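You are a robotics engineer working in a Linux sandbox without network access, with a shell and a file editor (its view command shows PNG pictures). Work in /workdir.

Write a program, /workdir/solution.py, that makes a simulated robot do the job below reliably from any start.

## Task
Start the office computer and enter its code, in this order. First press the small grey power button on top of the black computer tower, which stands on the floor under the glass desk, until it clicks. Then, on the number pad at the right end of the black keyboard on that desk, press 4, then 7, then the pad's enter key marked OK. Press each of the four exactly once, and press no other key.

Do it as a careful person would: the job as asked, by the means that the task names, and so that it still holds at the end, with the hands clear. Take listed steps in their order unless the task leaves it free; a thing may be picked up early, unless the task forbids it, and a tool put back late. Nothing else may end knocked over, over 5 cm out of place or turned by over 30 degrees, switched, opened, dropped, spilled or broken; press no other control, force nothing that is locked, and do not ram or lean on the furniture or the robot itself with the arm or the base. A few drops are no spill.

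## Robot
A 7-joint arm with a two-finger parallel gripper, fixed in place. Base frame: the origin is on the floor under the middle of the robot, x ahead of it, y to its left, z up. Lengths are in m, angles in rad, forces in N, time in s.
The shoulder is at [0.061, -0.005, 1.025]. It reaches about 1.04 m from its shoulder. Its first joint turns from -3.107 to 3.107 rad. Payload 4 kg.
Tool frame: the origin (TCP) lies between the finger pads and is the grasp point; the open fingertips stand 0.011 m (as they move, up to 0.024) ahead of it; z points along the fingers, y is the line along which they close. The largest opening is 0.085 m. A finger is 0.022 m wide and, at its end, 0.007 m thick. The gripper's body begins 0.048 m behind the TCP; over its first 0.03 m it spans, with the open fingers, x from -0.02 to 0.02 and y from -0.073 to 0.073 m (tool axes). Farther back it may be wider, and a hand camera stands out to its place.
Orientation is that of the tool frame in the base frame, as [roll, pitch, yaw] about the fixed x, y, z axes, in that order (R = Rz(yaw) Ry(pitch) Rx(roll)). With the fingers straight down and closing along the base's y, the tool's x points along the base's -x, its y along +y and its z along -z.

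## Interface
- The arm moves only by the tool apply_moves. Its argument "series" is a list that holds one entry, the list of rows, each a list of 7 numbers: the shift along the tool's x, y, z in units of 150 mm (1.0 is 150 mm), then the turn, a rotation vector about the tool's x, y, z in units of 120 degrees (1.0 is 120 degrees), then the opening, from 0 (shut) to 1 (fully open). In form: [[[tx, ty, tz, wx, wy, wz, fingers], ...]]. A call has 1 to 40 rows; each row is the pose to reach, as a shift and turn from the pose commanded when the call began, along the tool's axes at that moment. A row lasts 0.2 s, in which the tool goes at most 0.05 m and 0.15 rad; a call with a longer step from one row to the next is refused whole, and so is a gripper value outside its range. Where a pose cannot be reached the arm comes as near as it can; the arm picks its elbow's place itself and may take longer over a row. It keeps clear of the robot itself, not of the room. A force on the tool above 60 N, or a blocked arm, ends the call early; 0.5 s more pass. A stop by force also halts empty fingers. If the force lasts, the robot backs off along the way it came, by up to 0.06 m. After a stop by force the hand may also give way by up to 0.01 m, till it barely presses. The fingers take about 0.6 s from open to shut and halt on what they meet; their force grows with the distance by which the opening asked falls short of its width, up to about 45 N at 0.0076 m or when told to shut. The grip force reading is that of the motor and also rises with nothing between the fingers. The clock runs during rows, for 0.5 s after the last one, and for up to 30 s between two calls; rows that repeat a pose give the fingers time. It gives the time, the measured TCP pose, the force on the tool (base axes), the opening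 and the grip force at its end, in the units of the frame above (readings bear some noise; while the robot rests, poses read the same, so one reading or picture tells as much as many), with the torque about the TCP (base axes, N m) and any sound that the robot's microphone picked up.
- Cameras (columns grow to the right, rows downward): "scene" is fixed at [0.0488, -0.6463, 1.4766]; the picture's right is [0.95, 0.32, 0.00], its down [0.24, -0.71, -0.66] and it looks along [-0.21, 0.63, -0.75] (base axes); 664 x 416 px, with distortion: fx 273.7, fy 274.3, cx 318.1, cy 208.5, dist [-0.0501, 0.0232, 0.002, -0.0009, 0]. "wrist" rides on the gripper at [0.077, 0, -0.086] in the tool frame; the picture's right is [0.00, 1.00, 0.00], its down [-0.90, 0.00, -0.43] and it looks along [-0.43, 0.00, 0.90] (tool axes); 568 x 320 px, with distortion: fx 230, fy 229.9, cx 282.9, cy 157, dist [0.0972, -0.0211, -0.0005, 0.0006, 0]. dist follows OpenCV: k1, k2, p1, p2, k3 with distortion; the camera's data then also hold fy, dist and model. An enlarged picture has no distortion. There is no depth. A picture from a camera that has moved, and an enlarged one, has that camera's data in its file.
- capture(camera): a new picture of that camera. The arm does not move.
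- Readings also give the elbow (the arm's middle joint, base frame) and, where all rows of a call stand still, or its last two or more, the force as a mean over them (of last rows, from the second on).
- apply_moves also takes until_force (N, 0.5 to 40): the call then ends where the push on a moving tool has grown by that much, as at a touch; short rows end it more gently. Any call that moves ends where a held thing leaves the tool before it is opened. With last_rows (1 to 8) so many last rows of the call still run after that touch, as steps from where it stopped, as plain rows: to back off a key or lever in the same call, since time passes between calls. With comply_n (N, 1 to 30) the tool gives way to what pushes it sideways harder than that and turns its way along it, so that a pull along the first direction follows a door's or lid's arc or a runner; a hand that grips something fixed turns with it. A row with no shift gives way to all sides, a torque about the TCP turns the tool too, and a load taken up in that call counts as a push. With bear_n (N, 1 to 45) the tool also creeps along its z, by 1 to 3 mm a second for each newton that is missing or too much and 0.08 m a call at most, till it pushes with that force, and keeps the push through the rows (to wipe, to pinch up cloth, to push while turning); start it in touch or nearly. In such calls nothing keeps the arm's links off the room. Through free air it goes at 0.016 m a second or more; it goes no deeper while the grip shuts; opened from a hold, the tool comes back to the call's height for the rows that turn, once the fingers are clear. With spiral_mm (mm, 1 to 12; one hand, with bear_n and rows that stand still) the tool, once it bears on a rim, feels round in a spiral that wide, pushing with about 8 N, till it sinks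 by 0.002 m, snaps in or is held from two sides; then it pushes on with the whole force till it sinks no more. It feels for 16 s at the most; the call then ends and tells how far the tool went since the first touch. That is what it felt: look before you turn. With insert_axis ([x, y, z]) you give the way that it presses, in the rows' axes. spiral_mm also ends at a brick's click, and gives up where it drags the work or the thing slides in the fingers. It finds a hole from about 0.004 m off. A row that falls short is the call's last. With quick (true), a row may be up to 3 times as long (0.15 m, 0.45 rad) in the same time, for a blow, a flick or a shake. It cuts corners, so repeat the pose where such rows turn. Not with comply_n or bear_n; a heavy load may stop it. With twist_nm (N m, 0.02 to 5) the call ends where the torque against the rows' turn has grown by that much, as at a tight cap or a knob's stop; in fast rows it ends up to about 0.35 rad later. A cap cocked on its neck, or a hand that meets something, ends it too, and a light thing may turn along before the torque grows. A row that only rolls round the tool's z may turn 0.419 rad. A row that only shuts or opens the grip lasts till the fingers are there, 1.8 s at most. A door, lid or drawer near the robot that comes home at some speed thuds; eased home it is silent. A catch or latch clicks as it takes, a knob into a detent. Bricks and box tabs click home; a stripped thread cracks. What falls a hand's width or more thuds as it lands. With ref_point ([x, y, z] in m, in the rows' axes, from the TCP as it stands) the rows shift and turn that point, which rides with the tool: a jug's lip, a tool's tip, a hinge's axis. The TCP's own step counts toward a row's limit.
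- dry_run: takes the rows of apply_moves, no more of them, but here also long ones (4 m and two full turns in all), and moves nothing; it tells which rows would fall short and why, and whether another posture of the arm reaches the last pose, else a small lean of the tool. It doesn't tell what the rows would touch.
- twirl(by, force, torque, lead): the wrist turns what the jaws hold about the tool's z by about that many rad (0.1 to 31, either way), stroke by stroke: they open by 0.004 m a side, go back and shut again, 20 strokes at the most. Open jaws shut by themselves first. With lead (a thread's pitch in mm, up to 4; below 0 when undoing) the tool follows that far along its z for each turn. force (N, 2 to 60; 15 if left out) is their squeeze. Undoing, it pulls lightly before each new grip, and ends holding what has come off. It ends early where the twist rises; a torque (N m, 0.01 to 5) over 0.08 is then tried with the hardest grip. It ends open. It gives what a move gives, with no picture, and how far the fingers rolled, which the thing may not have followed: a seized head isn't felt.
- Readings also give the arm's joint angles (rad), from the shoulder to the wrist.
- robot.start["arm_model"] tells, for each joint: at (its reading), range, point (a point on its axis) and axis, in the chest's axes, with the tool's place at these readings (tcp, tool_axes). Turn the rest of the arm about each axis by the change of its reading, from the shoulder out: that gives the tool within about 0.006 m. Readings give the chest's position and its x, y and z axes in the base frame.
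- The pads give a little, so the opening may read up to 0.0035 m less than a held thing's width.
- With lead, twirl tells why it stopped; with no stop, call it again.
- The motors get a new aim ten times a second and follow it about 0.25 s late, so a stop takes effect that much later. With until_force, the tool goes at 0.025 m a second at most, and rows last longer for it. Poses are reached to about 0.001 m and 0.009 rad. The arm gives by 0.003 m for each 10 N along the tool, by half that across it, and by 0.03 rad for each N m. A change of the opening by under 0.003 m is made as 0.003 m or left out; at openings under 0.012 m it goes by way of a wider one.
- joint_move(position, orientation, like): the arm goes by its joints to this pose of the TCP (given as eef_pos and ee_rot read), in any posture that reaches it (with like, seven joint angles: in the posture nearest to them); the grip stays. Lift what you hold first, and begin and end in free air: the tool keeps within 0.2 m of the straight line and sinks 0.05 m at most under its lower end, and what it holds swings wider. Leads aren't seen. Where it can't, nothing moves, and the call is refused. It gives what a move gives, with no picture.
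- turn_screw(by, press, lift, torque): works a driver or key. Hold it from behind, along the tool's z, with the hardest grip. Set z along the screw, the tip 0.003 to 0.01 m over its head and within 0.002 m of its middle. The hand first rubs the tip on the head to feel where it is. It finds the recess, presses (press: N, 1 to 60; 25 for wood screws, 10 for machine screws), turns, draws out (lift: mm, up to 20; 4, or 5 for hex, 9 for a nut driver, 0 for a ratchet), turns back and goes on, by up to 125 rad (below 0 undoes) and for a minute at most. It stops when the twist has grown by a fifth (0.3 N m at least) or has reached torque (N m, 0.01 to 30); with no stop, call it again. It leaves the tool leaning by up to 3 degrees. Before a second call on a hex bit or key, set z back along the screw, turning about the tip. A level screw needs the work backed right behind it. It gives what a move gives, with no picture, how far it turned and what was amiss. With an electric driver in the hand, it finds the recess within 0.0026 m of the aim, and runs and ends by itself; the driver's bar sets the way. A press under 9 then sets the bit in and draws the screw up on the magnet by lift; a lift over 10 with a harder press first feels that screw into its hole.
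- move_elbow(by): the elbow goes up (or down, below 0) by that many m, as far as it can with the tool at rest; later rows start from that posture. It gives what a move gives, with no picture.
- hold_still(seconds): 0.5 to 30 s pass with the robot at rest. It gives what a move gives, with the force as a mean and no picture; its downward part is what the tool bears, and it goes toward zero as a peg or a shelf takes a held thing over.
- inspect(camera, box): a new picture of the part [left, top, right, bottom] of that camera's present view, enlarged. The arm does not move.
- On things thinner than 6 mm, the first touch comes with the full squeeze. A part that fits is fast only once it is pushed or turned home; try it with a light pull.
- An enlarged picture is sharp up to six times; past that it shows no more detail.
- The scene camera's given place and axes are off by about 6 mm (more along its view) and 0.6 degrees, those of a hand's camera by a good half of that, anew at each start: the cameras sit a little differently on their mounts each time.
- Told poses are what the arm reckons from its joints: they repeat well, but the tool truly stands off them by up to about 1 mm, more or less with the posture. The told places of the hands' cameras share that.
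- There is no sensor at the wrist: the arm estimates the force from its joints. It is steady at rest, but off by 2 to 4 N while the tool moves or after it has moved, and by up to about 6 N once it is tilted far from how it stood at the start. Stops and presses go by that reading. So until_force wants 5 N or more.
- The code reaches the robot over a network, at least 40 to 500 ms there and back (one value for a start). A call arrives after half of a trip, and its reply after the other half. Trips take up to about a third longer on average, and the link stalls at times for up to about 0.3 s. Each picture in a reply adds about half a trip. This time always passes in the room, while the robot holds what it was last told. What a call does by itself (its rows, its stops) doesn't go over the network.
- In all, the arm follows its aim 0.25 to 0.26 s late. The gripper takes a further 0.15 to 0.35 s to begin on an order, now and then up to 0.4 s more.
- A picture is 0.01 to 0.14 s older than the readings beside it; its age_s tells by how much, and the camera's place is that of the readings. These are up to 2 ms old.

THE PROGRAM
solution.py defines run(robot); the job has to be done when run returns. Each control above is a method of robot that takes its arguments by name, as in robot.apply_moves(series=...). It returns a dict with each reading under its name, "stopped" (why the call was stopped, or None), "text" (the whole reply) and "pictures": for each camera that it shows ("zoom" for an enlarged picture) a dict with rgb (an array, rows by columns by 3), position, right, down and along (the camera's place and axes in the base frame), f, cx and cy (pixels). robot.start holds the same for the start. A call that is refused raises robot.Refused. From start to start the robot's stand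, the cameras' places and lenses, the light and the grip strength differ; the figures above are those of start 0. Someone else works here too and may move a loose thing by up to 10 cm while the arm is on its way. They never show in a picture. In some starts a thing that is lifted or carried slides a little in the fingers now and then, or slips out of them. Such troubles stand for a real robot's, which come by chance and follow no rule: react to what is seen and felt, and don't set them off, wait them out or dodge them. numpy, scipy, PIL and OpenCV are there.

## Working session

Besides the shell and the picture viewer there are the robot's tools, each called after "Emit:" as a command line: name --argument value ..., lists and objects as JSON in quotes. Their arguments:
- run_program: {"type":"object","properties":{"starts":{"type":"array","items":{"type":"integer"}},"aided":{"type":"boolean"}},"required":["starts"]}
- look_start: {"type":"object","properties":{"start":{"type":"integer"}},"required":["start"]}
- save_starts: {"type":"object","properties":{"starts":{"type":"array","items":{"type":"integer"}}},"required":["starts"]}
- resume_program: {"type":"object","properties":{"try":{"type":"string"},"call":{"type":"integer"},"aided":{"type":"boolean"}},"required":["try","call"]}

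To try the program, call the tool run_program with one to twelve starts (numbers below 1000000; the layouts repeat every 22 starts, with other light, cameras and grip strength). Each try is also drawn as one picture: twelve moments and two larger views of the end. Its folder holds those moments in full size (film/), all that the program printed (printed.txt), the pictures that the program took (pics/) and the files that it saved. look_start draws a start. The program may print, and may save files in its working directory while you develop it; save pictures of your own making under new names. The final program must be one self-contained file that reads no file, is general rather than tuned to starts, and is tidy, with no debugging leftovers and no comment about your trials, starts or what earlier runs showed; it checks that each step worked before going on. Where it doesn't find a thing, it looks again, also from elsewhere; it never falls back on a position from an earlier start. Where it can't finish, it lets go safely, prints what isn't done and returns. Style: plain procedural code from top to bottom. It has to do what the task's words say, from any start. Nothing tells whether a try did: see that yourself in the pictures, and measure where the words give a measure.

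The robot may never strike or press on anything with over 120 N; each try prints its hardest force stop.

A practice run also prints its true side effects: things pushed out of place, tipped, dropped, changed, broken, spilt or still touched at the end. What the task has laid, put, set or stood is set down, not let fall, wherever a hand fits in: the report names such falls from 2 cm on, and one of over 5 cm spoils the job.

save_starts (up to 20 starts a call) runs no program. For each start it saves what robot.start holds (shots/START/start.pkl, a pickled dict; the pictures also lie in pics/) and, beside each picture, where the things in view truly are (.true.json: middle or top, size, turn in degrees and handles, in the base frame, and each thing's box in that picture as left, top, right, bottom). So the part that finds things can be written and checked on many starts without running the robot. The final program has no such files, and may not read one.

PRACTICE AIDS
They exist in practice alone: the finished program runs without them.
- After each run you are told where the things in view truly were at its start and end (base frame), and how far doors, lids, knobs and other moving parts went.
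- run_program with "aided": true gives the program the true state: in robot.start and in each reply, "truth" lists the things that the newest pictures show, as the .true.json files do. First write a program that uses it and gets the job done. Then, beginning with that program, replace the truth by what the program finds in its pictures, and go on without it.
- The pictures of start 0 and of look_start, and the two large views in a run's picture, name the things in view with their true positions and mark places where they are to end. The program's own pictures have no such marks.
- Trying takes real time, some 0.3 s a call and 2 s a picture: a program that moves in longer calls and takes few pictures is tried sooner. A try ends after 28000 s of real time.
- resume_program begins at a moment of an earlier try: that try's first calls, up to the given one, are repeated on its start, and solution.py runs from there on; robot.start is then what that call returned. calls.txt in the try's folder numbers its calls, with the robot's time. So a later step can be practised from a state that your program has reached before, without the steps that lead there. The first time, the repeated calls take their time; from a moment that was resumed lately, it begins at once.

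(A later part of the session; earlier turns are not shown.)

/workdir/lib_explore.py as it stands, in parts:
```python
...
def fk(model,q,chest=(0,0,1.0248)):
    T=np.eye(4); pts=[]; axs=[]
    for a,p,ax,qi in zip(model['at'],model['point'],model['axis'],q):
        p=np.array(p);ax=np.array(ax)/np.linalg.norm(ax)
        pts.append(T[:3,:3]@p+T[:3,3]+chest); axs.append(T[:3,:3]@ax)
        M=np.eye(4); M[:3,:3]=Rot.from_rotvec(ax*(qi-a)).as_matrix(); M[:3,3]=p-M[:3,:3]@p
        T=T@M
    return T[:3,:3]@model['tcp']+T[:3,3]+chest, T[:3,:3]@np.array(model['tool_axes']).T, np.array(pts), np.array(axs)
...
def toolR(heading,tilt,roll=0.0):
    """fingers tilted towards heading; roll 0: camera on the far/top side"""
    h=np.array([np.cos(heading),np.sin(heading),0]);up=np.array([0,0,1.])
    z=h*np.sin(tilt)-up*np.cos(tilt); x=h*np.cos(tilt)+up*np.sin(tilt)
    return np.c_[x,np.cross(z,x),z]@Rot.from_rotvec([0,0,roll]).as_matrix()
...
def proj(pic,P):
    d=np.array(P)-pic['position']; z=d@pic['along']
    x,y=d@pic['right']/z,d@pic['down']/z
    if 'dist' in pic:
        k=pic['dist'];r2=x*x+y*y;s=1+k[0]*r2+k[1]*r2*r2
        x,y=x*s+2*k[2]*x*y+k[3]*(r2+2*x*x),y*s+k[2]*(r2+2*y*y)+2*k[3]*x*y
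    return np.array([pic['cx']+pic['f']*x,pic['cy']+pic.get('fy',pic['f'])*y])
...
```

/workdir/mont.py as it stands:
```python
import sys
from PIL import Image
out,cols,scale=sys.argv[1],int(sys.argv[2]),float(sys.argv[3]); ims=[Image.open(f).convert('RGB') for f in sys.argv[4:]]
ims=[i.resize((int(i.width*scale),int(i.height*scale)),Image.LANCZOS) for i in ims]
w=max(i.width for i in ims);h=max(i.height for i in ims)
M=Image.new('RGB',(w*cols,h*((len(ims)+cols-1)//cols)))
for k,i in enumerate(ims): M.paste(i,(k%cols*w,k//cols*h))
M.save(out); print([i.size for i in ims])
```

Emit:
run_program --starts '[4]' --aided true

```text
start 4: the program ran to its end; ended at 26 s after 21 calls; force stops 0; side effects: none; picture: runs/004_start4/film.png
truly, at the start (base frame, m): computer power key middle [0.64, 0.29, 0.373], slid to -0.0 (shut 0.0, open 0.002); keypad four key middle [0.729, -0.318, 0.768], slid to -0.0 (shut 0.0, open 0.002); keypad seven key middle [0.749, -0.318, 0.768], slid to -0.0 (shut 0.0, open 0.002); keypad enter key middle [0.707, -0.374, 0.768], slid to -0.0 (shut 0.0, open 0.002); number row one key middle [0.776, 0.016, 0.768], slid to -0.0 (shut 0.0, open 0.002); number row two key middle [0.775, -0.003, 0.768], slid to -0.0 (shut 0.0, open 0.002); number row three key middle [0.775, -0.021, 0.768], slid to -0.0 (shut 0.0, open 0.002); number row four key middle [0.775, -0.04, 0.768], slid to -0.0 (shut 0.0, open 0.002); number row five key middle [0.774, -0.059, 0.768], slid to -0.0 (shut 0.0, open 0.002); number row six key middle [0.774, -0.077, 0.768], slid to -0.0 (shut 0.0, open 0.002); number row seven key middle [0.774, -0.096, 0.768], slid to -0.0 (shut 0.0, open 0.002); number row eight key middle [0.773,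 -0.115, 0.768], slid to -0.0 (shut 0.0, open 0.002); keyboard middle [0.741, -0.168, 0.76], turned -91.0 degrees; number row nine key middle [0.773, -0.134, 0.768], slid to -0.0 (shut 0.0, open 0.002)
truly, at the end (base frame, m): computer power key middle [0.64, 0.29, 0.373], slid to -0.0 (shut 0.0, open 0.002); keypad four key middle [0.729, -0.318, 0.768], slid to -0.0 (shut 0.0, open 0.002); keypad seven key middle [0.749, -0.318, 0.768], slid to -0.0 (shut 0.0, open 0.002); keypad enter key middle [0.707, -0.374, 0.768], slid to -0.0 (shut 0.0, open 0.002); desktop computer middle [0.779, 0.29, 0.185], turned -90.0 degrees; desk chair seat middle [0.597, -0.09, 0.531], turned to 0.0 degrees (shut 0.0, open 360.0)
truly, parts that move: computer power key slides from 0 (shut) to 2 (open) mm: -0 at the start, -0 to -0 on the way, -0 at the end; keypad four key slides from 0 (shut) to 2 (open) mm: -0 at the start, -0 to -0 on the way, -0 at the end; keypad seven key slides from 0 (shut) to 2 (open) mm: -0 at the start, -0 to -0 on the way, -0 at the end; keypad enter key slides from 0 (shut) to 2 (open) mm: -0 at the start, -0 to -0 on the way, -0 at the end; number row one key slides from 0 (shut) to 2 (open) mm: -0 at the start, -0 to -0 on the way, -0 at the end; number row two key slides from 0 (shut) to 2 (open) mm: -0 at the start, -0 to -0 on the way, -0 at the end; number row three key slides from 0 (shut) to 2 (open) mm: -0 at the start, -0 to -0 on the way, -0 at the end; number row four key slides from 0 (shut) to 2 (open) mm: -0 at the start, -0 to -0 on the way, -0 at the end
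: [[0.774, -0.077, 0.771]], 'moves': 'slides', 'axis': [0.0, 0.0, -1.0], 'now': -0.0, 'shut_open': [0.0, 0.002]}, {'name': 'number row nine key', 'centre': [0.773, -0.134, 0.768], 'handles': [[0.773, -0.134, 0.771]], 'moves': 'slides', 'axis': [0.0, 0.0, -1.0], 'now': -0.0, 'shut_open': [0.0, 0.002]}, {'name': 'number row five key', 'centre': [0.774, -0.059, 0.768], 'handles': [[0.774, -0.059, 0.771]], 'moves': 'slides', 'axis': [0.0, 0.0, -1.0], 'now': -0.0, 'shut_open': [0.0, 0.002]}, {'name': 'number row zero key', 'centre': [0.773, -0.152, 0.768], 'handles': [[0.773, -0.152, 0.771]], 'moves': 'slides', 'axis': [0.0, 0.0, -1.0], 'now': -0.0, 'shut_open': [0.0, 0.002]}, {'name': 'number row four key', 'centre': [0.775, -0.04, 0.768], 'handles': [[0.775, -0.04, 0.771]], 'moves': 'slides', 'axis': [0.0, 0.0, -1.0], 'now': -0.0, 'shut_open': [0.0, 0.002]}, {'name': 'number row three key', 'centre': [0.775, -0.021, 0.768], 'handles': [[0.775, -0.021, 0.771]], 'moves': 'slides', 'axis': [0.0, 0.0, -1.0], 'now': -0.0, 'shut_open': [0.0, 0.002]}, {'name': 'number row two key', 'centre': [0.775, -0.003, 0.768], 'handles': [[0.775, -0.003, 0.771]], 'moves': 'slides', 'axis': [0.0, 0.0, -1.0], 'now': -0.0, 'shut_open': [0.0, 0.002]}, {'name': 'number row one key', 'centre': [0.776, 0.016, 0.768], 'handles': [[0.776, 0.016, 0.771]], 'moves': 'slides', 'axis': [0.0, 0.0, -1.0], 'now': -0.0, 'shut_open': [0.0, 0.002]}], 'pictures': {}}
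mv [0.45 0.29 1.05] -> [0.449, 0.2907, 1.0508] [3.14, -0.447, 0.0] q [0.62, 0.234, -0.288, 1.686, 0.496, 0.995, -1.115] el [0.1409, 0.051, 1.4338] F [-1.4, 2.1, -2.8] None
mv [0.38 0.3  0.95] -> [0.3792, 0.3001, 0.9506] [-3.136, -0.44, -0.003] q [0.822, 0.278, -0.229, 1.988, 0.661, 0.756, -1.499] el [0.1419, 0.0801, 1.4302] F [0.3, 1.5, -3.7] None
mv [0.4  0.31 0.78] -> [0.4003, 0.309, 0.7788] [3.138, -0.613, 0.007] q [1.178, 0.728, 0.127, 2.194, 1.738, 0.459, -2.775] el [0.173, 0.2572, 1.3381] F [-2.4, 0.8, -1.9] None
mv [0.44 0.31 0.58] -> [0.4395, 0.3101, 0.5808] [-3.138, -0.783, -0.005] q [0.756, 1.454, -0.408, 1.96, 2.239, 1.258, -3.063] el [0.368, 0.2821, 1.0761] F [-3.1, 2.7, -4.6] None
mv [0.5  0.3  0.47] -> [0.5006, 0.2999, 0.4699] [3.136, -0.785, 0.005] q [0.522, 1.751, -0.499, 1.648, 2.477, 1.278, -2.82] el [0.4221, 0.201, 0.9521] F [-1.5, 2.2, -1.7] None
mv [0.6  0.29 0.43] -> [0.5998, 0.2901, 0.43] [-3.138, -0.785, -0.003] q [0.428, 1.799, -0.44, 1.36, 2.52, 1.018, -2.681] el [0.436, 0.165, 0.932] F [-1.7, 1.7, -3.3] None
```

```bash
cd /workdir; P=runs/004_start4/pics; ls $P; python3 mont.py pics/a.png 3 1.1 $(ls $P/*.png | tail -13); head -c 900 runs/004_start4/printed.txt | tail -c 500; python3 - <<'E'
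import pickle
L=pickle.load(open('runs/004_start4/log.pkl','rb'))
seen=set()
for t,r in L:
    for th in r['truth']:
        if th['name'] not in seen and 'key' not in th['name'].split()[-1:]:
            seen.add(th['name']);print(th)
E
```

```text
000_scene.json
000_scene.png
000_wrist.json
000_wrist.png
005_wrist.json
005_wrist.png
006_zoom.json
006_zoom.png
009_wrist.json
009_wrist.png
010_zoom.json
010_zoom.png
012_wrist.json
012_wrist.png
013_zoom.json
013_zoom.png
016_wrist.json
016_wrist.png
017_zoom.json
017_zoom.png
019_wrist.json
019_wrist.png
020_zoom.json
020_zoom.png
022_wrist.json
022_wrist.png
024_zoom.json
024_zoom.png
025_scene.json
025_scene.png
[(624, 352), (624, 350), (624, 352), (624, 350), (624, 352), (624, 350), (624, 352), (624, 350), (624, 352), (624, 350), (624, 352), (624, 350), (730, 457)]
t axes: [[1.0, 0.0, 0.0], [0.0, 1.0, 0.0], [0.0, 0.0, 1.0]]
{'stopped': None, 'text': 'every row is in reach', 'every row is in reach': '', 'truth': [{'name': 'computer power key', 'centre': [0.64, 0.29, 0.373], 'handles': [[0.64, 0.29, 0.375]], 'moves': 'slides', 'axis': [0.0, 0.0, -1.0], 'now': -0.0, 'shut_open': [0.0, 0.002]}, {'name': 'keypad four key', 'centre': [0.729, -0.318, 0.768], 'handles': [[0.729, -0.318, 0.771]], 'moves': 'slides', 'axis': [0.0, 0.0, -1.0], 'now': -0.0, 'shut_open'{'name': 'filing tray', 'centre': [0.68, 0.65, 0.77], 'size': [0.18, 0.25, 0.04], 'yaw': -90.0, 'tilt': 0, 'foot_top_z': [0.75, 0.79]}
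{'name': 'desk chair seat', 'centre': [0.597, -0.09, 0.531], 'moves': 'turns', 'axis': [0.0, 0.0, 1.0], 'pivot': [0.7, -0.09, 0.38], 'now': 0.0, 'shut_open': [0.0, 360.0]}
{'name': 'desktop computer', 'centre': [0.779, 0.29, 0.185], 'size': [0.18, 0.382, 0.37], 'yaw': -90.0, 'tilt': 0, 'foot_top_z': [0.0, 0.37]}
```

View /workdir/pics/a.png

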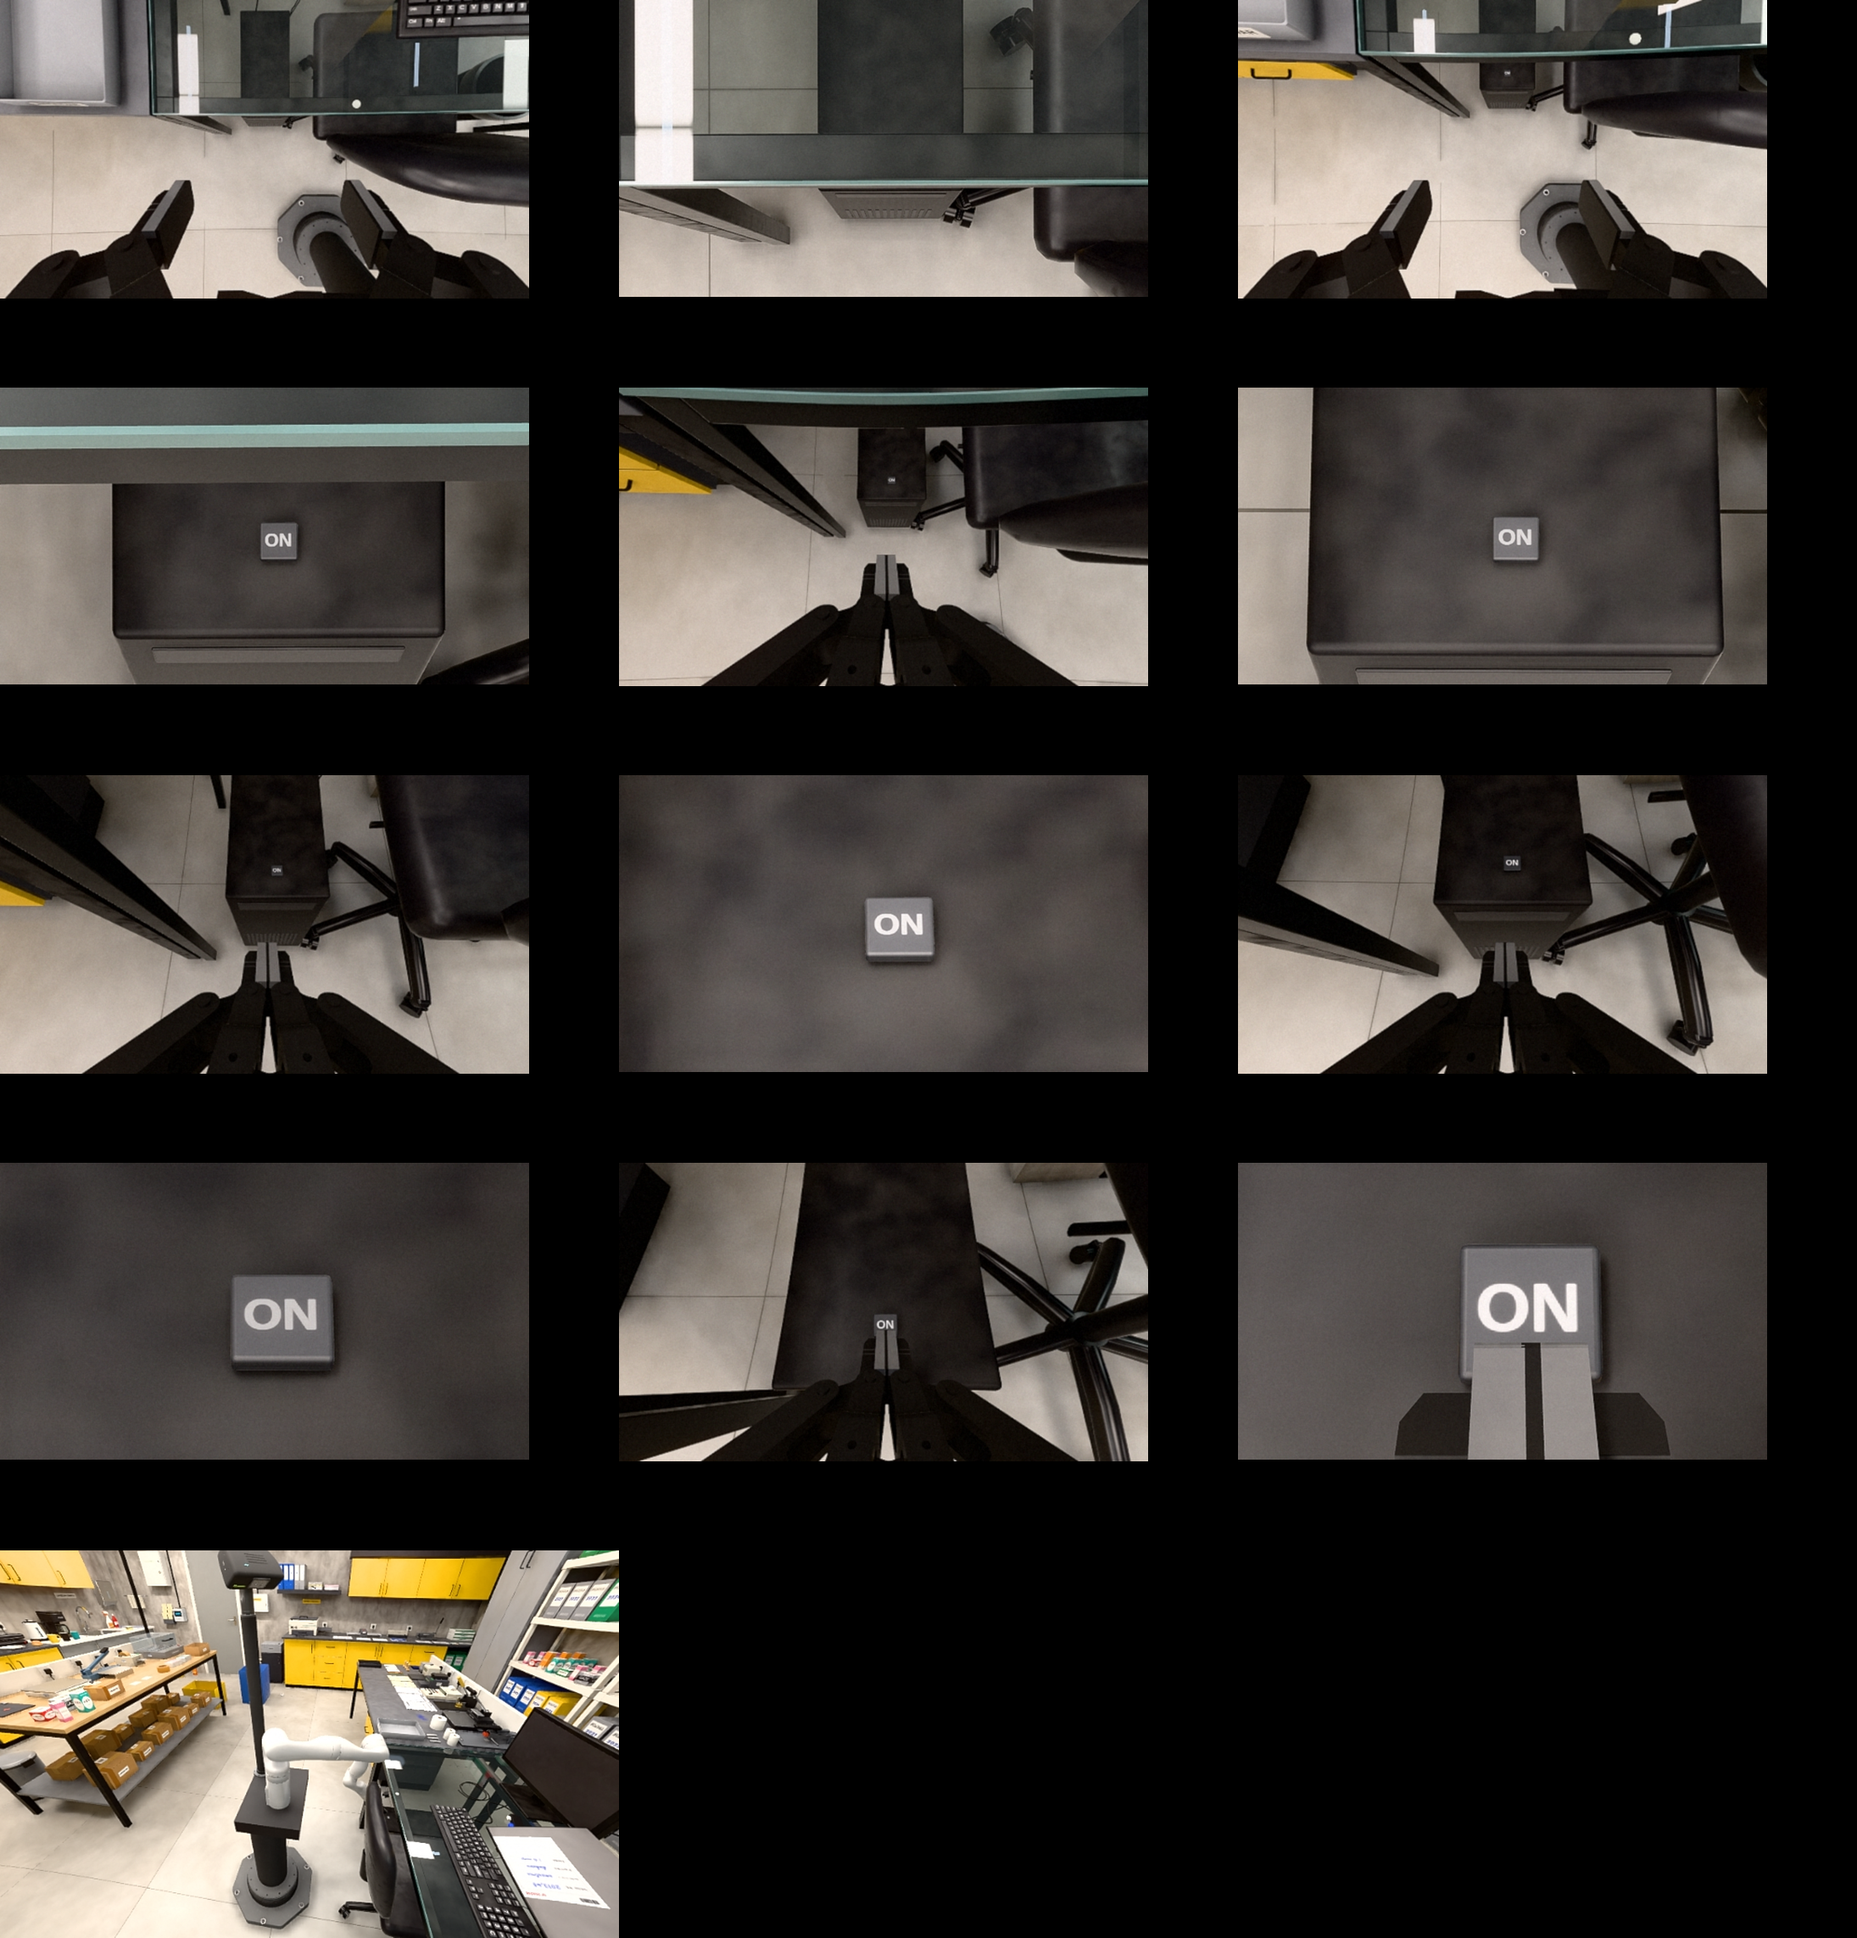

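```bash
cd /workdir; cat > room.py <<'E'
import numpy as np,pickle,json
from scipy.spatial.transform import Rotation as Rot
STANDS={'A':(0.05,0.05,-45),'B':(0,0,0),'C':(0.05,0,0),'D':(0.1,-0.05,0)}
LAY='ABCABCABDBDDDCCCCCDCCC'
def to_base(P,k):
    x,y,a=STANDS[k]
    return (np.array(P,float)-[x,y,0])@Rot.from_euler('z',a,degrees=True).as_matrix()
def to_room(P,k):
    x,y,a=STANDS[k]
    return np.array(P,float)@Rot.from_euler('z',a,degrees=True).as_matrix().T+[x,y,0]
E
cat > ov.py <<'E'
from lib_explore import *
from room import *
def box(im,pic,lo,hi,k,col,sc):
    c=[[x,y,z] for x in (lo[0],hi[0]) for y in (lo[1],hi[1]) for z in (lo[2],hi[2])]
    for i in range(8):
        for b in (1,2,4):
            if not i&b:
                P=np.linspace(c[i],c[i|b],12)
                if k: P=to_base(P,k)
                if ((P-pic['position'])@pic['along']).min()<0.08: continue
                pts=np.array([proj(pic,p) for p in P])
                if np.abs(pts).max()>1200: continue
                cv2.polylines(im,[np.int32((pts+.5)*sc)],False,col,1,cv2.LINE_AA)
ims=[]
for s,c in [(1,'scene'),(2,'scene'),(3,'scene'),(6,'scene'),(7,'scene'),(10,'scene'),(1,'wrist'),(4,'wrist')]:
    pic=pickle.load(open(f'shots/{s}/start.pkl','rb'))['pictures'][c]; k=LAY[s%22]; sc=1.45
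    im=cv2.resize((255*(pic['rgb']/255)**0.7).astype(np.uint8),None,fx=sc,fy=sc)
    box(im,pic,(0.39,-0.29,0.55),(0.47,0.11,0.88),k,(255,0,0),sc)
    box(im,pic,(0.546,-0.75,0.70),(1.2,0.5,0.75),k,(0,255,0),sc)
    box(im,pic,(-0.15,-0.12,0.69),(0.15,0.12,0.74),None,(0,0,255),sc)
    box(im,pic,(-0.13,0.07,0.74),(-0.08,0.12,1.6),None,(255,0,255),sc)
    o=np.zeros((604,964,3),np.uint8);o[:im.shape[0],:im.shape[1]]=im;ims.append(o)
M=np.vstack([np.hstack(ims[i:i+2]) for i in range(0,6,2)])
cv2.imwrite('pics/a.png',M[...,::-1])
E
python3 ov.py
```

```text
(no output)
```

View /workdir/pics/a.png

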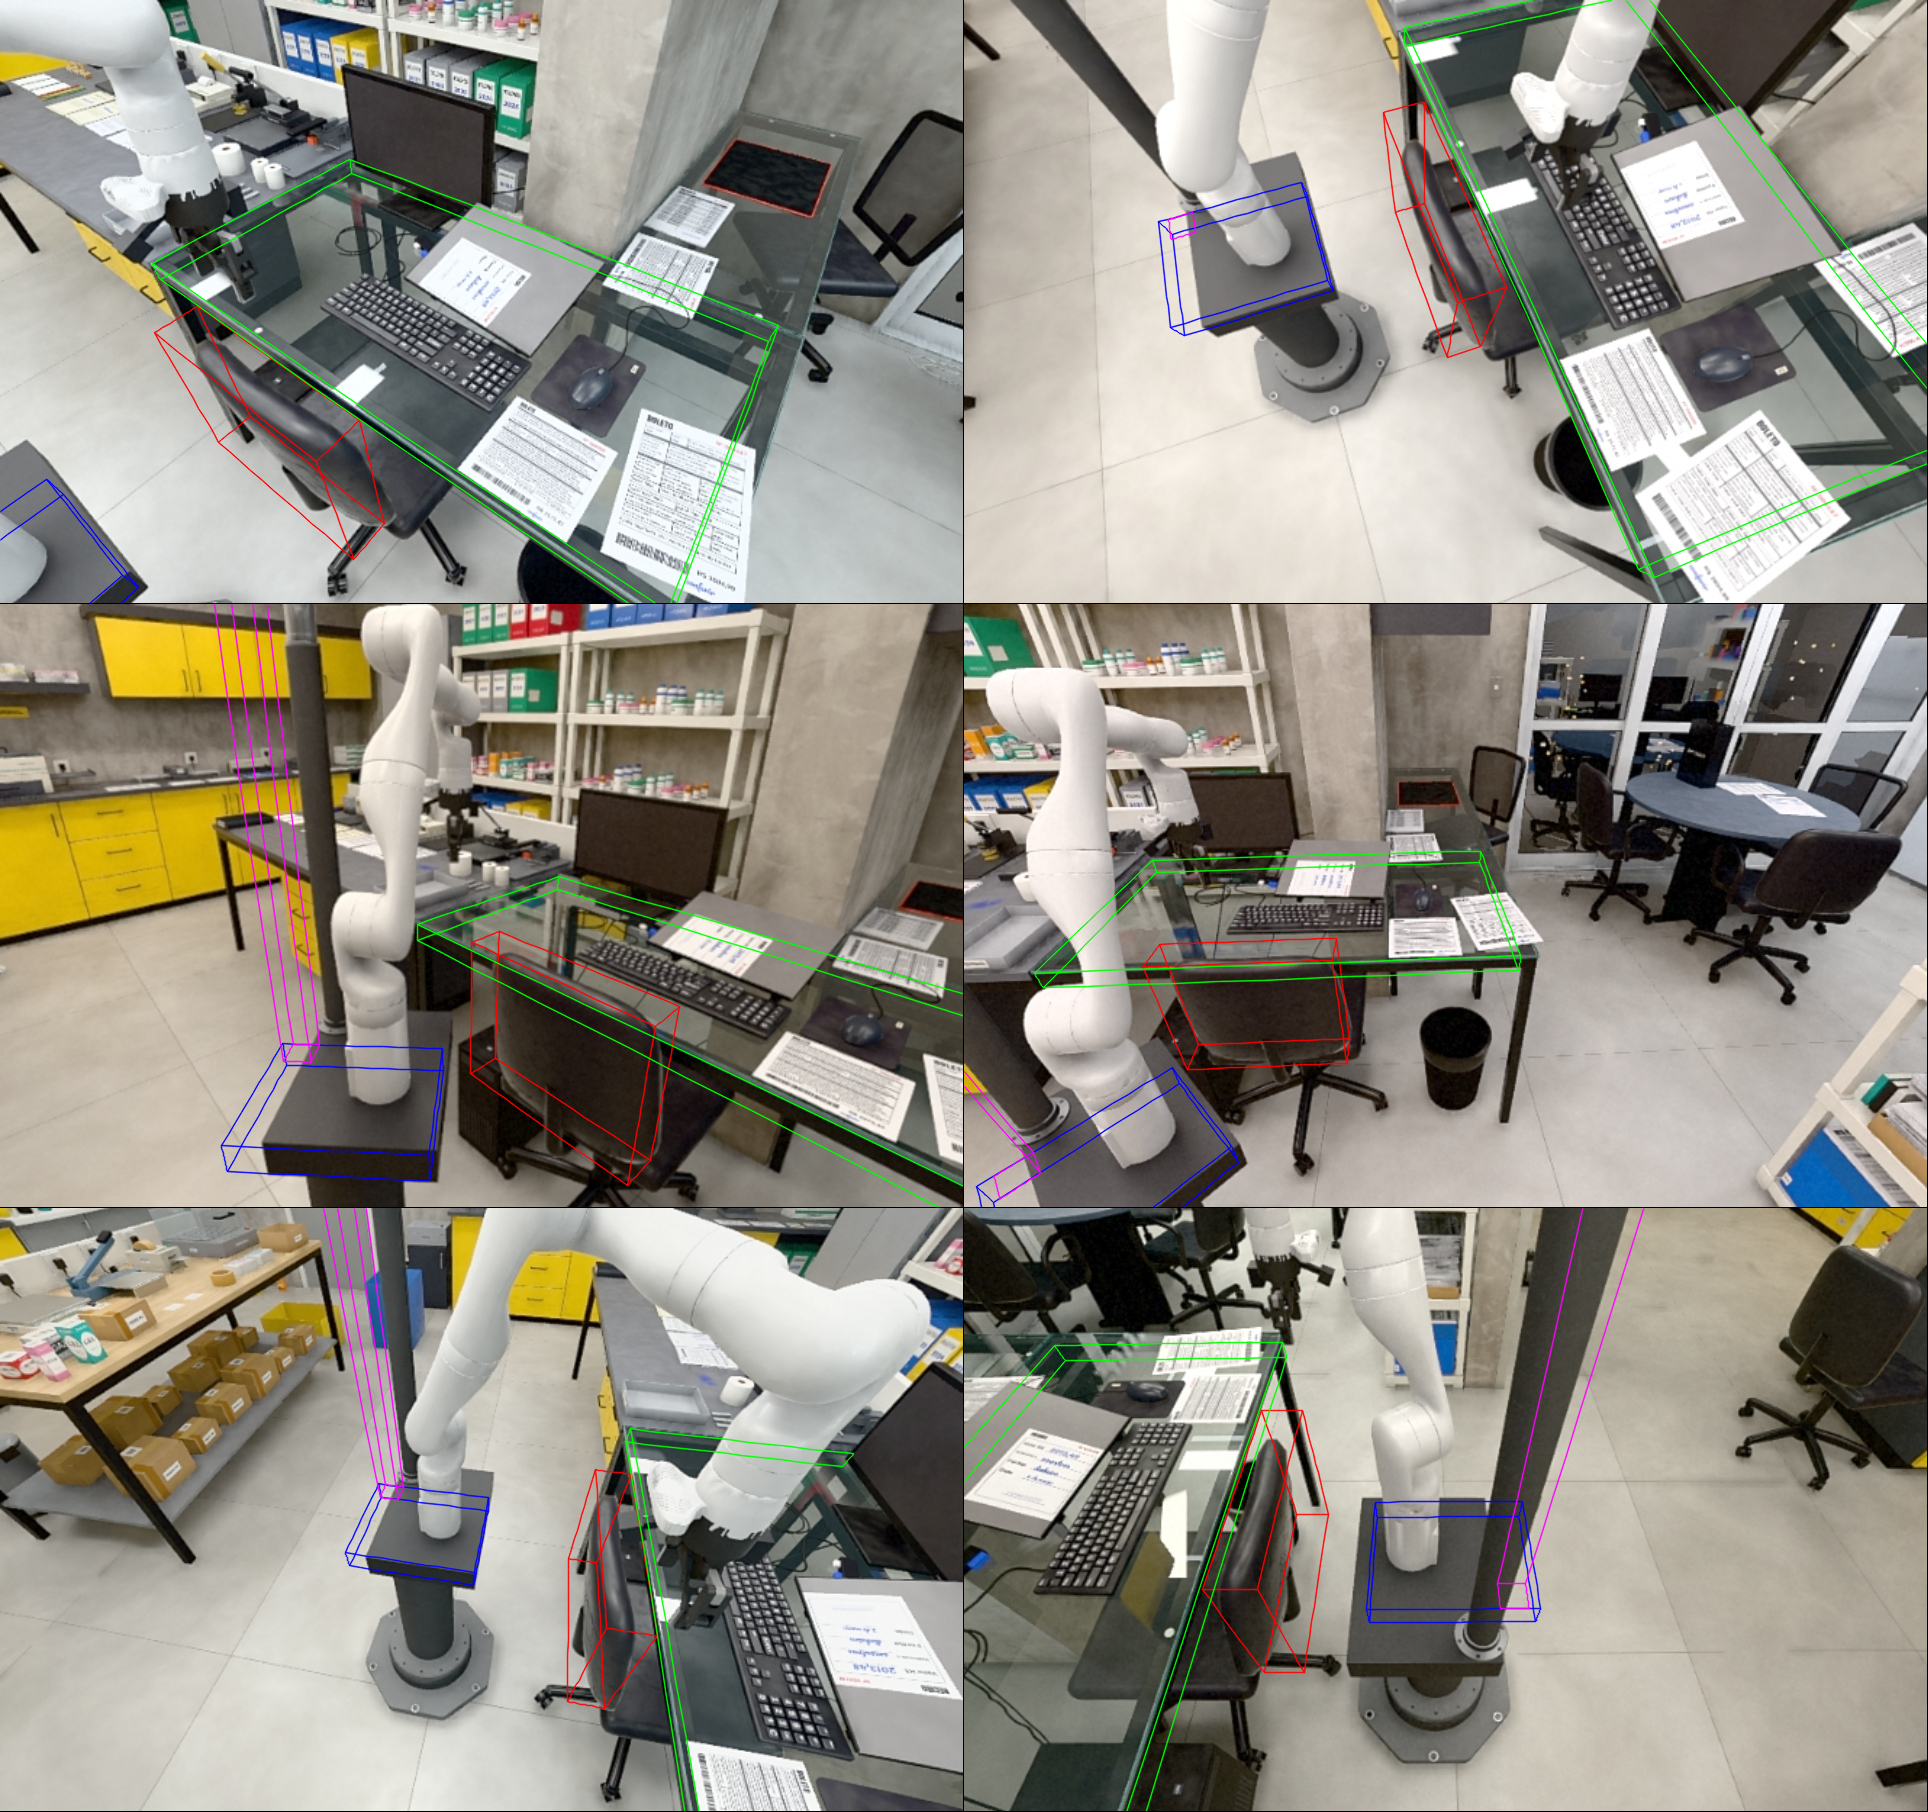

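```bash
cd /workdir; cat > plan_test.py <<'E'
from lib_explore import *
from room import *
from scipy.optimize import least_squares
m=pickle.load(open('shots/1/start.pkl','rb'))['arm_model']
lo,hi=np.array(m['range']).T
TIP=np.array([-0.011,0,0.022])
def solve(p,R,q0,att):
    def f(q):
        P,Rr,pts,_=fk(m,q)
        return np.r_[(P-p)*100,Rot.from_matrix(Rr@R.T).as_rotvec()*30,(pts[3]-att)*1.0,0.05*(q-q0)]
    out=[]
    for flip in (0,1):
        s=q0.copy()
        if flip:
            s[5]=-s[5]
        r=least_squares(f,np.clip(s,lo+.11,hi-.11),bounds=(lo+.1,hi-.1))
        out.append((r.cost,r.x,np.linalg.norm(r.fun[:3])/100))
    return min(out,key=lambda t:t[0])
def body(q):
    P,R,pts,_=fk(m,q)
    a=[np.c_[np.linspace(pts[i],pts[j],8),np.full(8,r)] for i,j,r in((1,3,.055),(3,5,.05))]
    a.append(np.c_[np.linspace(pts[5],P-0.08*R[:,2],6),np.full(6,.05)])
    a.append([[*(P+R@[0.077,0,-0.095]),0.04],[*P,0.025]])
    return np.vstack(a)
def dbox(P,l,h): return np.linalg.norm(np.maximum(0,np.maximum(np.array(l)-P,P-h)),axis=1)
def clear(q,k):
    b=body(q);P=b[:,:3];r=b[:,3];Q=to_room(P,k)
    return [(dbox(Q,(.39,-.31,.4),(.5,.11,.87))-r).min(),(dbox(Q,(.48,-.31,.4),(.95,.13,.5))-r).min(),(dbox(Q,(.546,-.8,.7),(1.3,1.5,.75))-r).min(),(dbox(P,(-.09,-.13,.69),(.155,.25,.74))-r).min(),(np.hypot(P[:,0]+.06,P[:,1]-.2)-.028-r).min()]
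d=np.radians
for k in 'ABCD':
    h=-d(STANDS[k][2]); q=np.array([0,.2,0,1.6,0,.9,0.]); print(k)
    for i,(u,z,t) in enumerate([(-.2,1.0,25),(-.14,.78,25),(-.11,.56,28),(-.03,.46,38),(.094,.41,45),(.094,.373,45)]):
        R=toolR(h,d(t)); p=to_base([.546+u,.29,z],k)-R@TIP
        att=to_base([.546,.29+.3,1.5],k)
        c,q2,e=solve(p,R,q,att)
        cl=np.min([clear(x,k) for x in np.linspace(q,q2,10)],0)
        print('  ',np.round(q2,2),round(e,4),'elbow',np.round(to_room(fk(m,q2)[2][3],k),2),'chair,seat,desk,plate,mast',np.round(cl,3)); q=q2
E
python3 plan_test.py
```

```text
A
   [-0.59 -0.1  -2.4   1.95  0.38  0.92 -1.24] 0.0001 elbow [0.07 0.05 1.44] chair,seat,desk,plate,mast [ 0.192  0.539  0.307  0.23  -0.051]
   [-1.29 -0.57 -2.95  2.21  1.21  0.26 -2.08] 0.0 elbow [0.19 0.22 1.38] chair,seat,desk,plate,mast [ 0.131  0.327  0.125  0.152 -0.061]
   [-1.32 -1.23 -2.95  2.08 -0.51 -0.49 -0.51] 0.0 elbow [0.28 0.36 1.16] chair,seat,desk,plate,mast [ 0.13   0.161  0.047  0.075 -0.04 ]
   [-1.37 -1.55 -2.95  1.78 -0.62 -0.66 -0.43] 0.0 elbow [0.31 0.37 1.03] chair,seat,desk,plate,mast [ 0.13   0.118  0.03   0.061 -0.029]
   [-1.56 -1.72 -2.95  1.39 -0.69 -0.64 -0.18] 0.0001 elbow [0.37 0.32 0.96] chair,seat,desk,plate,mast [ 0.13   0.11   0.059  0.061 -0.014]
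   [-1.56 -1.81 -2.95  1.28 -0.73 -0.62 -0.15] 0.0001 elbow [0.37 0.31 0.93] chair,seat,desk,plate,mast [0.122 0.11  0.078 0.119 0.026]
B
   [ 0.16  0.99 -1.95  1.89  1.27  1.94 -2.12] 0.0001 elbow [0.41 0.04 1.26] chair,seat,desk,plate,mast [0.069 0.432 0.213 0.23  0.155]
   [ 0.68  0.63 -0.34  2.12  1.36  0.56 -2.18] 0.0 elbow [0.25 0.15 1.37] chair,seat,desk,plate,mast [0.131 0.327 0.125 0.198 0.153]
   [ 0.68  1.25 -0.29  1.99  2.21  0.76 -2.95] 0.0001 elbow [0.37 0.25 1.16] chair,seat,desk,plate,mast [0.129 0.161 0.04  0.129 0.153]
   [ 0.62  1.57 -0.28  1.7   2.38  0.94 -2.95] 0.0001 elbow [0.41 0.24 1.03] chair,seat,desk,plate,mast [0.104 0.118 0.031 0.118 0.155]
   [ 0.65  1.72 -0.06  1.29  2.37  0.72 -2.95] 0.0001 elbow [0.4  0.25 0.96] chair,seat,desk,plate,mast [0.094 0.108 0.059 0.121 0.156]
   [ 0.67  1.81 -0.03  1.18  2.35  0.69 -2.95] 0.0001 elbow [0.39 0.25 0.93] chair,seat,desk,plate,mast [0.079 0.11  0.078 0.191 0.156]
C
   [ 0.25  0.94 -1.96  1.94  1.18  1.94 -2.28] 0.0001 elbow [0.44 0.07 1.28] chair,seat,desk,plate,mast [0.077 0.431 0.2   0.23  0.155]
   [ 0.66  0.64 -0.54  2.21  1.44  0.7  -2.38] 0.0 elbow [0.31 0.15 1.36] chair,seat,desk,plate,mast [0.131 0.327 0.125 0.17  0.154]
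   [ 1.    1.23 -0.01  2.09 -0.79 -0.61 -0.25] 0.0 elbow [0.33 0.33 1.17] chair,seat,desk,plate,mast [0.13  0.161 0.047 0.044 0.131]
   [ 0.95  1.54  0.01  1.8  -0.77 -0.78 -0.24] 0.0 elbow [0.36 0.34 1.04] chair,seat,desk,plate,mast [0.13  0.118 0.031 0.07  0.131]
   [ 0.86  1.71  0.13  1.43 -0.78 -0.69 -0.13] 0.0001 elbow [0.39 0.31 0.96] chair,seat,desk,plate,mast [0.123 0.11  0.059 0.072 0.138]
   [ 0.85  1.8   0.13  1.31 -0.81 -0.67 -0.1 ] 0.0001 elbow [0.38 0.31 0.93] chair,seat,desk,plate,mast [0.106 0.11  0.078 0.151 0.144]
D
   [ 0.48  0.91 -1.85  1.85  1.16  1.94 -2.38] 0.0 elbow [0.46 0.09 1.29] chair,seat,desk,plate,mast [0.074 0.431 0.192 0.23  0.147]
   [ 0.73  0.74 -0.72  2.12  1.37  0.9  -2.45] 0.0 elbow [0.37 0.13 1.34] chair,seat,desk,plate,mast [0.131 0.327 0.125 0.152 0.147]
   [ 0.79  1.34 -0.54  2.01  2.03  1.03 -2.95] 0.0001 elbow [0.45 0.24 1.12] chair,seat,desk,plate,mast [0.13  0.161 0.042 0.075 0.148]
   [ 0.75  1.64 -0.46  1.73  2.25  1.16 -2.95] 0.0001 elbow [0.47 0.23 1.  ] chair,seat,desk,plate,mast [0.087 0.118 0.032 0.062 0.148]
   [ 0.78  1.73 -0.2   1.4   2.27  0.93 -2.95] 0.0001 elbow [0.46 0.24 0.96] chair,seat,desk,plate,mast [0.063 0.109 0.059 0.062 0.149]
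   [ 0.8   1.82 -0.18  1.29  2.26  0.89 -2.95] 0.0001 elbow [0.45 0.24 0.92] chair,seat,desk,plate,mast [0.043 0.11  0.066 0.135 0.148]
```

```bash
cd /workdir; python3 - <<'E'
s=open('plan_test.py').read()
a=s.index('def solve');b=s.index('def body')
s=s[:a]+'''def solve(p,R,q0,toward):
    P0,R0,J,_=fk(m,m['at'])
    sh=J[1]; upper=np.linalg.norm(J[3]-J[1]); fore=np.linalg.norm(J[5]-J[3])
    w=p+R@R0.T@(J[5]-P0)
    D=np.linalg.norm(w-sh); a=(w-sh)/D
    along=(upper**2-fore**2+D*D)/(2*D)
    side=toward-a*(toward@a); side/=np.linalg.norm(side)
    el=sh+a*along+side*np.sqrt(max(0,upper**2-along**2))
    def f(q):
        P,Rr,pts,_=fk(m,q)
        return np.r_[(P-p)*10,Rot.from_matrix(Rr@R.T).as_rotvec()*3,(pts[3]-el)*1.0]
    out=[]
    for bend in (0.8,-0.8):
        s=np.array([np.arctan2(w[1]-sh[1],w[0]-sh[0]),np.arccos((el-sh)[2]/upper),0,1.6,0,bend,0])
        r=least_squares(f,s,bounds=(lo+.05,hi-.05))
        out.append((r.cost*1000+abs(r.x[4])+abs(r.x[6]),r.x,np.linalg.norm(r.fun[:3])/10))
    return min(out,key=lambda t:t[0])
'''+s[b:]
s=s.replace("[(-.2,1.0,25),(-.14,.78,25),(-.11,.56,28),(-.03,.46,38),(.094,.41,45),(.094,.373,45)]","[(-.2,1.0,25),(-.16,.76,22),(-.15,.50,18),(-.05,.43,30),(.03,.42,42),(.094,.41,45),(.094,.373,45)]")
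s=s.replace("att=to_base([.546,.29+.3,1.5],k)","att=(to_base([1,1.2,1],k)-to_base([0,0,0],k)) if i>1 else (to_base([.5,.5,1],k)-to_base([0,0,0],k))")
open('plan_test.py','w').write(s)
E
time python3 plan_test.py
```

```text
A
   [ 0.8   0.51 -1.61  1.94  0.97  1.4  -1.91] 0.0 elbow [ 0.29 -0.    1.4 ] chair,seat,desk,plate,mast [0.089 0.459 0.217 0.23  0.001]
   [ 1.6   0.63 -0.26  2.22  1.4   0.48 -2.33] 0.0 elbow [0.27 0.18 1.37] chair,seat,desk,plate,mast [0.133 0.314 0.137 0.132 0.001]
   [ 1.69  1.32 -0.02  1.99 -0.65 -0.46 -0.29] 0.0 elbow [0.35 0.32 1.13] chair,seat,desk,plate,mast [0.131 0.156 0.08  0.06  0.02 ]
   [ 1.66  1.55  0.04  1.74 -0.67 -0.6  -0.24] 0.0 elbow [0.37 0.33 1.03] chair,seat,desk,plate,mast [0.13  0.114 0.074 0.065 0.02 ]
   [ 1.64  1.66  0.06  1.57 -0.74 -0.75 -0.16] 0.0 elbow [0.37 0.32 0.99] chair,seat,desk,plate,mast [0.13  0.11  0.089 0.075 0.028]
   [ 1.59  1.71  0.12  1.4  -0.75 -0.68 -0.1 ] 0.0 elbow [0.38 0.3  0.96] chair,seat,desk,plate,mast [0.124 0.11  0.078 0.091 0.032]
   [ 1.59  1.8   0.12  1.29 -0.78 -0.67 -0.07] 0.0 elbow [0.38 0.3  0.93] chair,seat,desk,plate,mast [0.107 0.11  0.078 0.119 0.04 ]
B
   [ 0.02  0.44 -1.44  1.89  0.92  1.28 -1.76] 0.0 elbow [ 0.23 -0.01  1.41] chair,seat,desk,plate,mast [0.12  0.479 0.242 0.23  0.155]
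   [ 0.8   0.64 -0.19  2.14  1.3   0.44 -2.16] 0.0 elbow [0.24 0.18 1.36] chair,seat,desk,plate,mast [0.133 0.314 0.137 0.189 0.148]
   [ 0.88  1.31  0.02  1.92 -0.67 -0.37 -0.22] 0.0 elbow [0.32 0.31 1.13] chair,seat,desk,plate,mast [0.131 0.156 0.08  0.118 0.143]
   [ 0.85  1.54  0.07  1.66 -0.7  -0.52 -0.18] 0.0 elbow [0.34 0.31 1.04] chair,seat,desk,plate,mast [0.13  0.114 0.073 0.122 0.143]
   [ 0.83  1.66  0.09  1.49 -0.76 -0.67 -0.1 ] 0.0 elbow [0.35 0.31 0.99] chair,seat,desk,plate,mast [0.13  0.11  0.089 0.139 0.145]
   [ 0.78  1.72  0.15  1.3  -0.8  -0.6  -0.02] 0.0 elbow [0.36 0.29 0.96] chair,seat,desk,plate,mast [0.129 0.11  0.078 0.159 0.146]
   [ 0.78  1.81  0.14  1.18 -0.83 -0.59  0.02] 0.0 elbow [0.36 0.28 0.92] chair,seat,desk,plate,mast [0.111 0.11  0.078 0.184 0.149]
C
   [ 0.09  0.56 -1.66  1.94  0.99  1.48 -2.01] 0.0 elbow [0.33 0.01 1.38] chair,seat,desk,plate,mast [0.107 0.46  0.22  0.23  0.155]
   [ 0.81  0.64 -0.34  2.23  1.4   0.54 -2.38] 0.0 elbow [0.29 0.18 1.36] chair,seat,desk,plate,mast [0.133 0.314 0.137 0.148 0.148]
   [ 0.92  1.33 -0.07  2.   -0.73 -0.5  -0.23] 0.0 elbow [0.36 0.32 1.13] chair,seat,desk,plate,mast [0.131 0.156 0.08  0.05  0.141]
   [ 0.89  1.55 -0.    1.75 -0.72 -0.64 -0.21] 0.0 elbow [0.38 0.32 1.03] chair,seat,desk,plate,mast [0.13  0.114 0.074 0.075 0.141]
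   [ 0.87  1.66  0.03  1.59 -0.77 -0.79 -0.14] 0.0 elbow [0.38 0.32 0.99] chair,seat,desk,plate,mast [0.13  0.11  0.089 0.091 0.142]
   [ 0.83  1.71  0.09  1.43 -0.78 -0.72 -0.08] 0.0 elbow [0.4  0.3  0.97] chair,seat,desk,plate,mast [0.116 0.11  0.078 0.113 0.143]
   [ 0.82  1.8   0.09  1.31 -0.8  -0.7  -0.06] 0.0 elbow [0.39 0.3  0.93] chair,seat,desk,plate,mast [0.098 0.11  0.078 0.154 0.146]
D
   [ 0.4   0.59 -1.54  1.84  0.99  1.56 -2.15] 0.0 elbow [0.38 0.03 1.38] chair,seat,desk,plate,mast [0.104 0.461 0.214 0.23  0.146]
   [ 0.88  0.7  -0.51  2.14  1.3   0.72 -2.44] 0.0 elbow [0.34 0.15 1.35] chair,seat,desk,plate,mast [0.133 0.314 0.137 0.131 0.142]
   [ 0.98  1.34 -0.23  1.94 -1.04 -0.58 -0.01] 0.0 elbow [0.39 0.29 1.12] chair,seat,desk,plate,mast [0.131 0.156 0.08  0.058 0.134]
   [ 0.98  1.56 -0.13  1.71 -0.95 -0.7  -0.04] 0.0 elbow [0.4  0.3  1.03] chair,seat,desk,plate,mast [0.13  0.114 0.074 0.065 0.134]
   [ 0.96  1.67 -0.09  1.55 -0.94 -0.85 -0.02] 0.0 elbow [0.4  0.29 0.99] chair,seat,desk,plate,mast [0.105 0.11  0.089 0.074 0.135]
   [ 0.91  1.71 -0.02  1.41 -0.94 -0.79  0.04] 0.0 elbow [0.42 0.28 0.97] chair,seat,desk,plate,mast [0.086 0.11  0.078 0.091 0.137]
   [ 0.91  1.8  -0.02  1.3  -0.96 -0.77  0.07] 0.0 elbow [0.41 0.27 0.93] chair,seat,desk,plate,mast [0.065 0.11  0.078 0.129 0.141]
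real	0m1.517s
user	0m1.680s
sys	0m0.040s
```

```bash
cd /workdir; cat > v1.py <<'E'
from lib_explore import *
from room import *
def hit(pic,uv,z):
    K=np.array([[pic['f'],0,pic['cx']],[0,pic.get('fy',pic['f']),pic['cy']],[0,0,1]])
    n=cv2.undistortPoints(np.float64([[uv]]),K,pic.get('dist'))[0,0]
    d=pic['along']+n[0]*pic['right']+n[1]*pic['down']
    return pic['position']+d*(z-pic['position'][2])/d[2]
for s,uv in ((10,(358,298)),(11,(1757-1328,1483-1248)),(6,((1040-964)/1.45,(1120-604)/1.45)),(3,(330/1.45,(1030-604)/1.45))):
    pic=pickle.load(open(f'shots/{s}/start.pkl','rb'))['pictures']['scene']; print(hit(pic,uv,0.745))
ims=[]
for s in (0,1,3,5,7,8,10,11,12,15,17,22):
    pic=pickle.load(open(f'shots/{s}/start.pkl','rb'))['pictures']['wrist']
    a=cv2.GaussianBlur(pic['rgb'].astype(np.float32),(0,0),0.8)
    c=a[...,1]-a[...,0]
    t=cv2.morphologyEx(c,cv2.MORPH_TOPHAT,np.ones((9,9),np.uint8))
    g=a.mean(2); tg=cv2.morphologyEx(g,cv2.MORPH_TOPHAT,np.ones((9,9),np.uint8))
    ims.append(np.dstack([np.clip(tg*2,0,255),np.clip(t*12,0,255),np.clip(t*12,0,255)]).astype(np.uint8))
cv2.imwrite('pics/a.png',np.vstack([np.hstack(ims[i:i+3]) for i in range(0,12,3)])[...,::-1])
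E
python3 v1.py; python3 -c "
import PIL;from PIL import ImageFont,features;print(PIL.__version__,features.check('freetype2'),ImageFont.load_default(20))"
```

```text
[-0.04621033  0.17973457  0.745     ]
[-0.06410033  0.17757331  0.745     ]
[-0.05680496  0.17407181  0.745     ]
[-0.0695064   0.15829533  0.745     ]
12.3.0 True <PIL.ImageFont.FreeTypeFont object at 0x7f93b8f99940>
```

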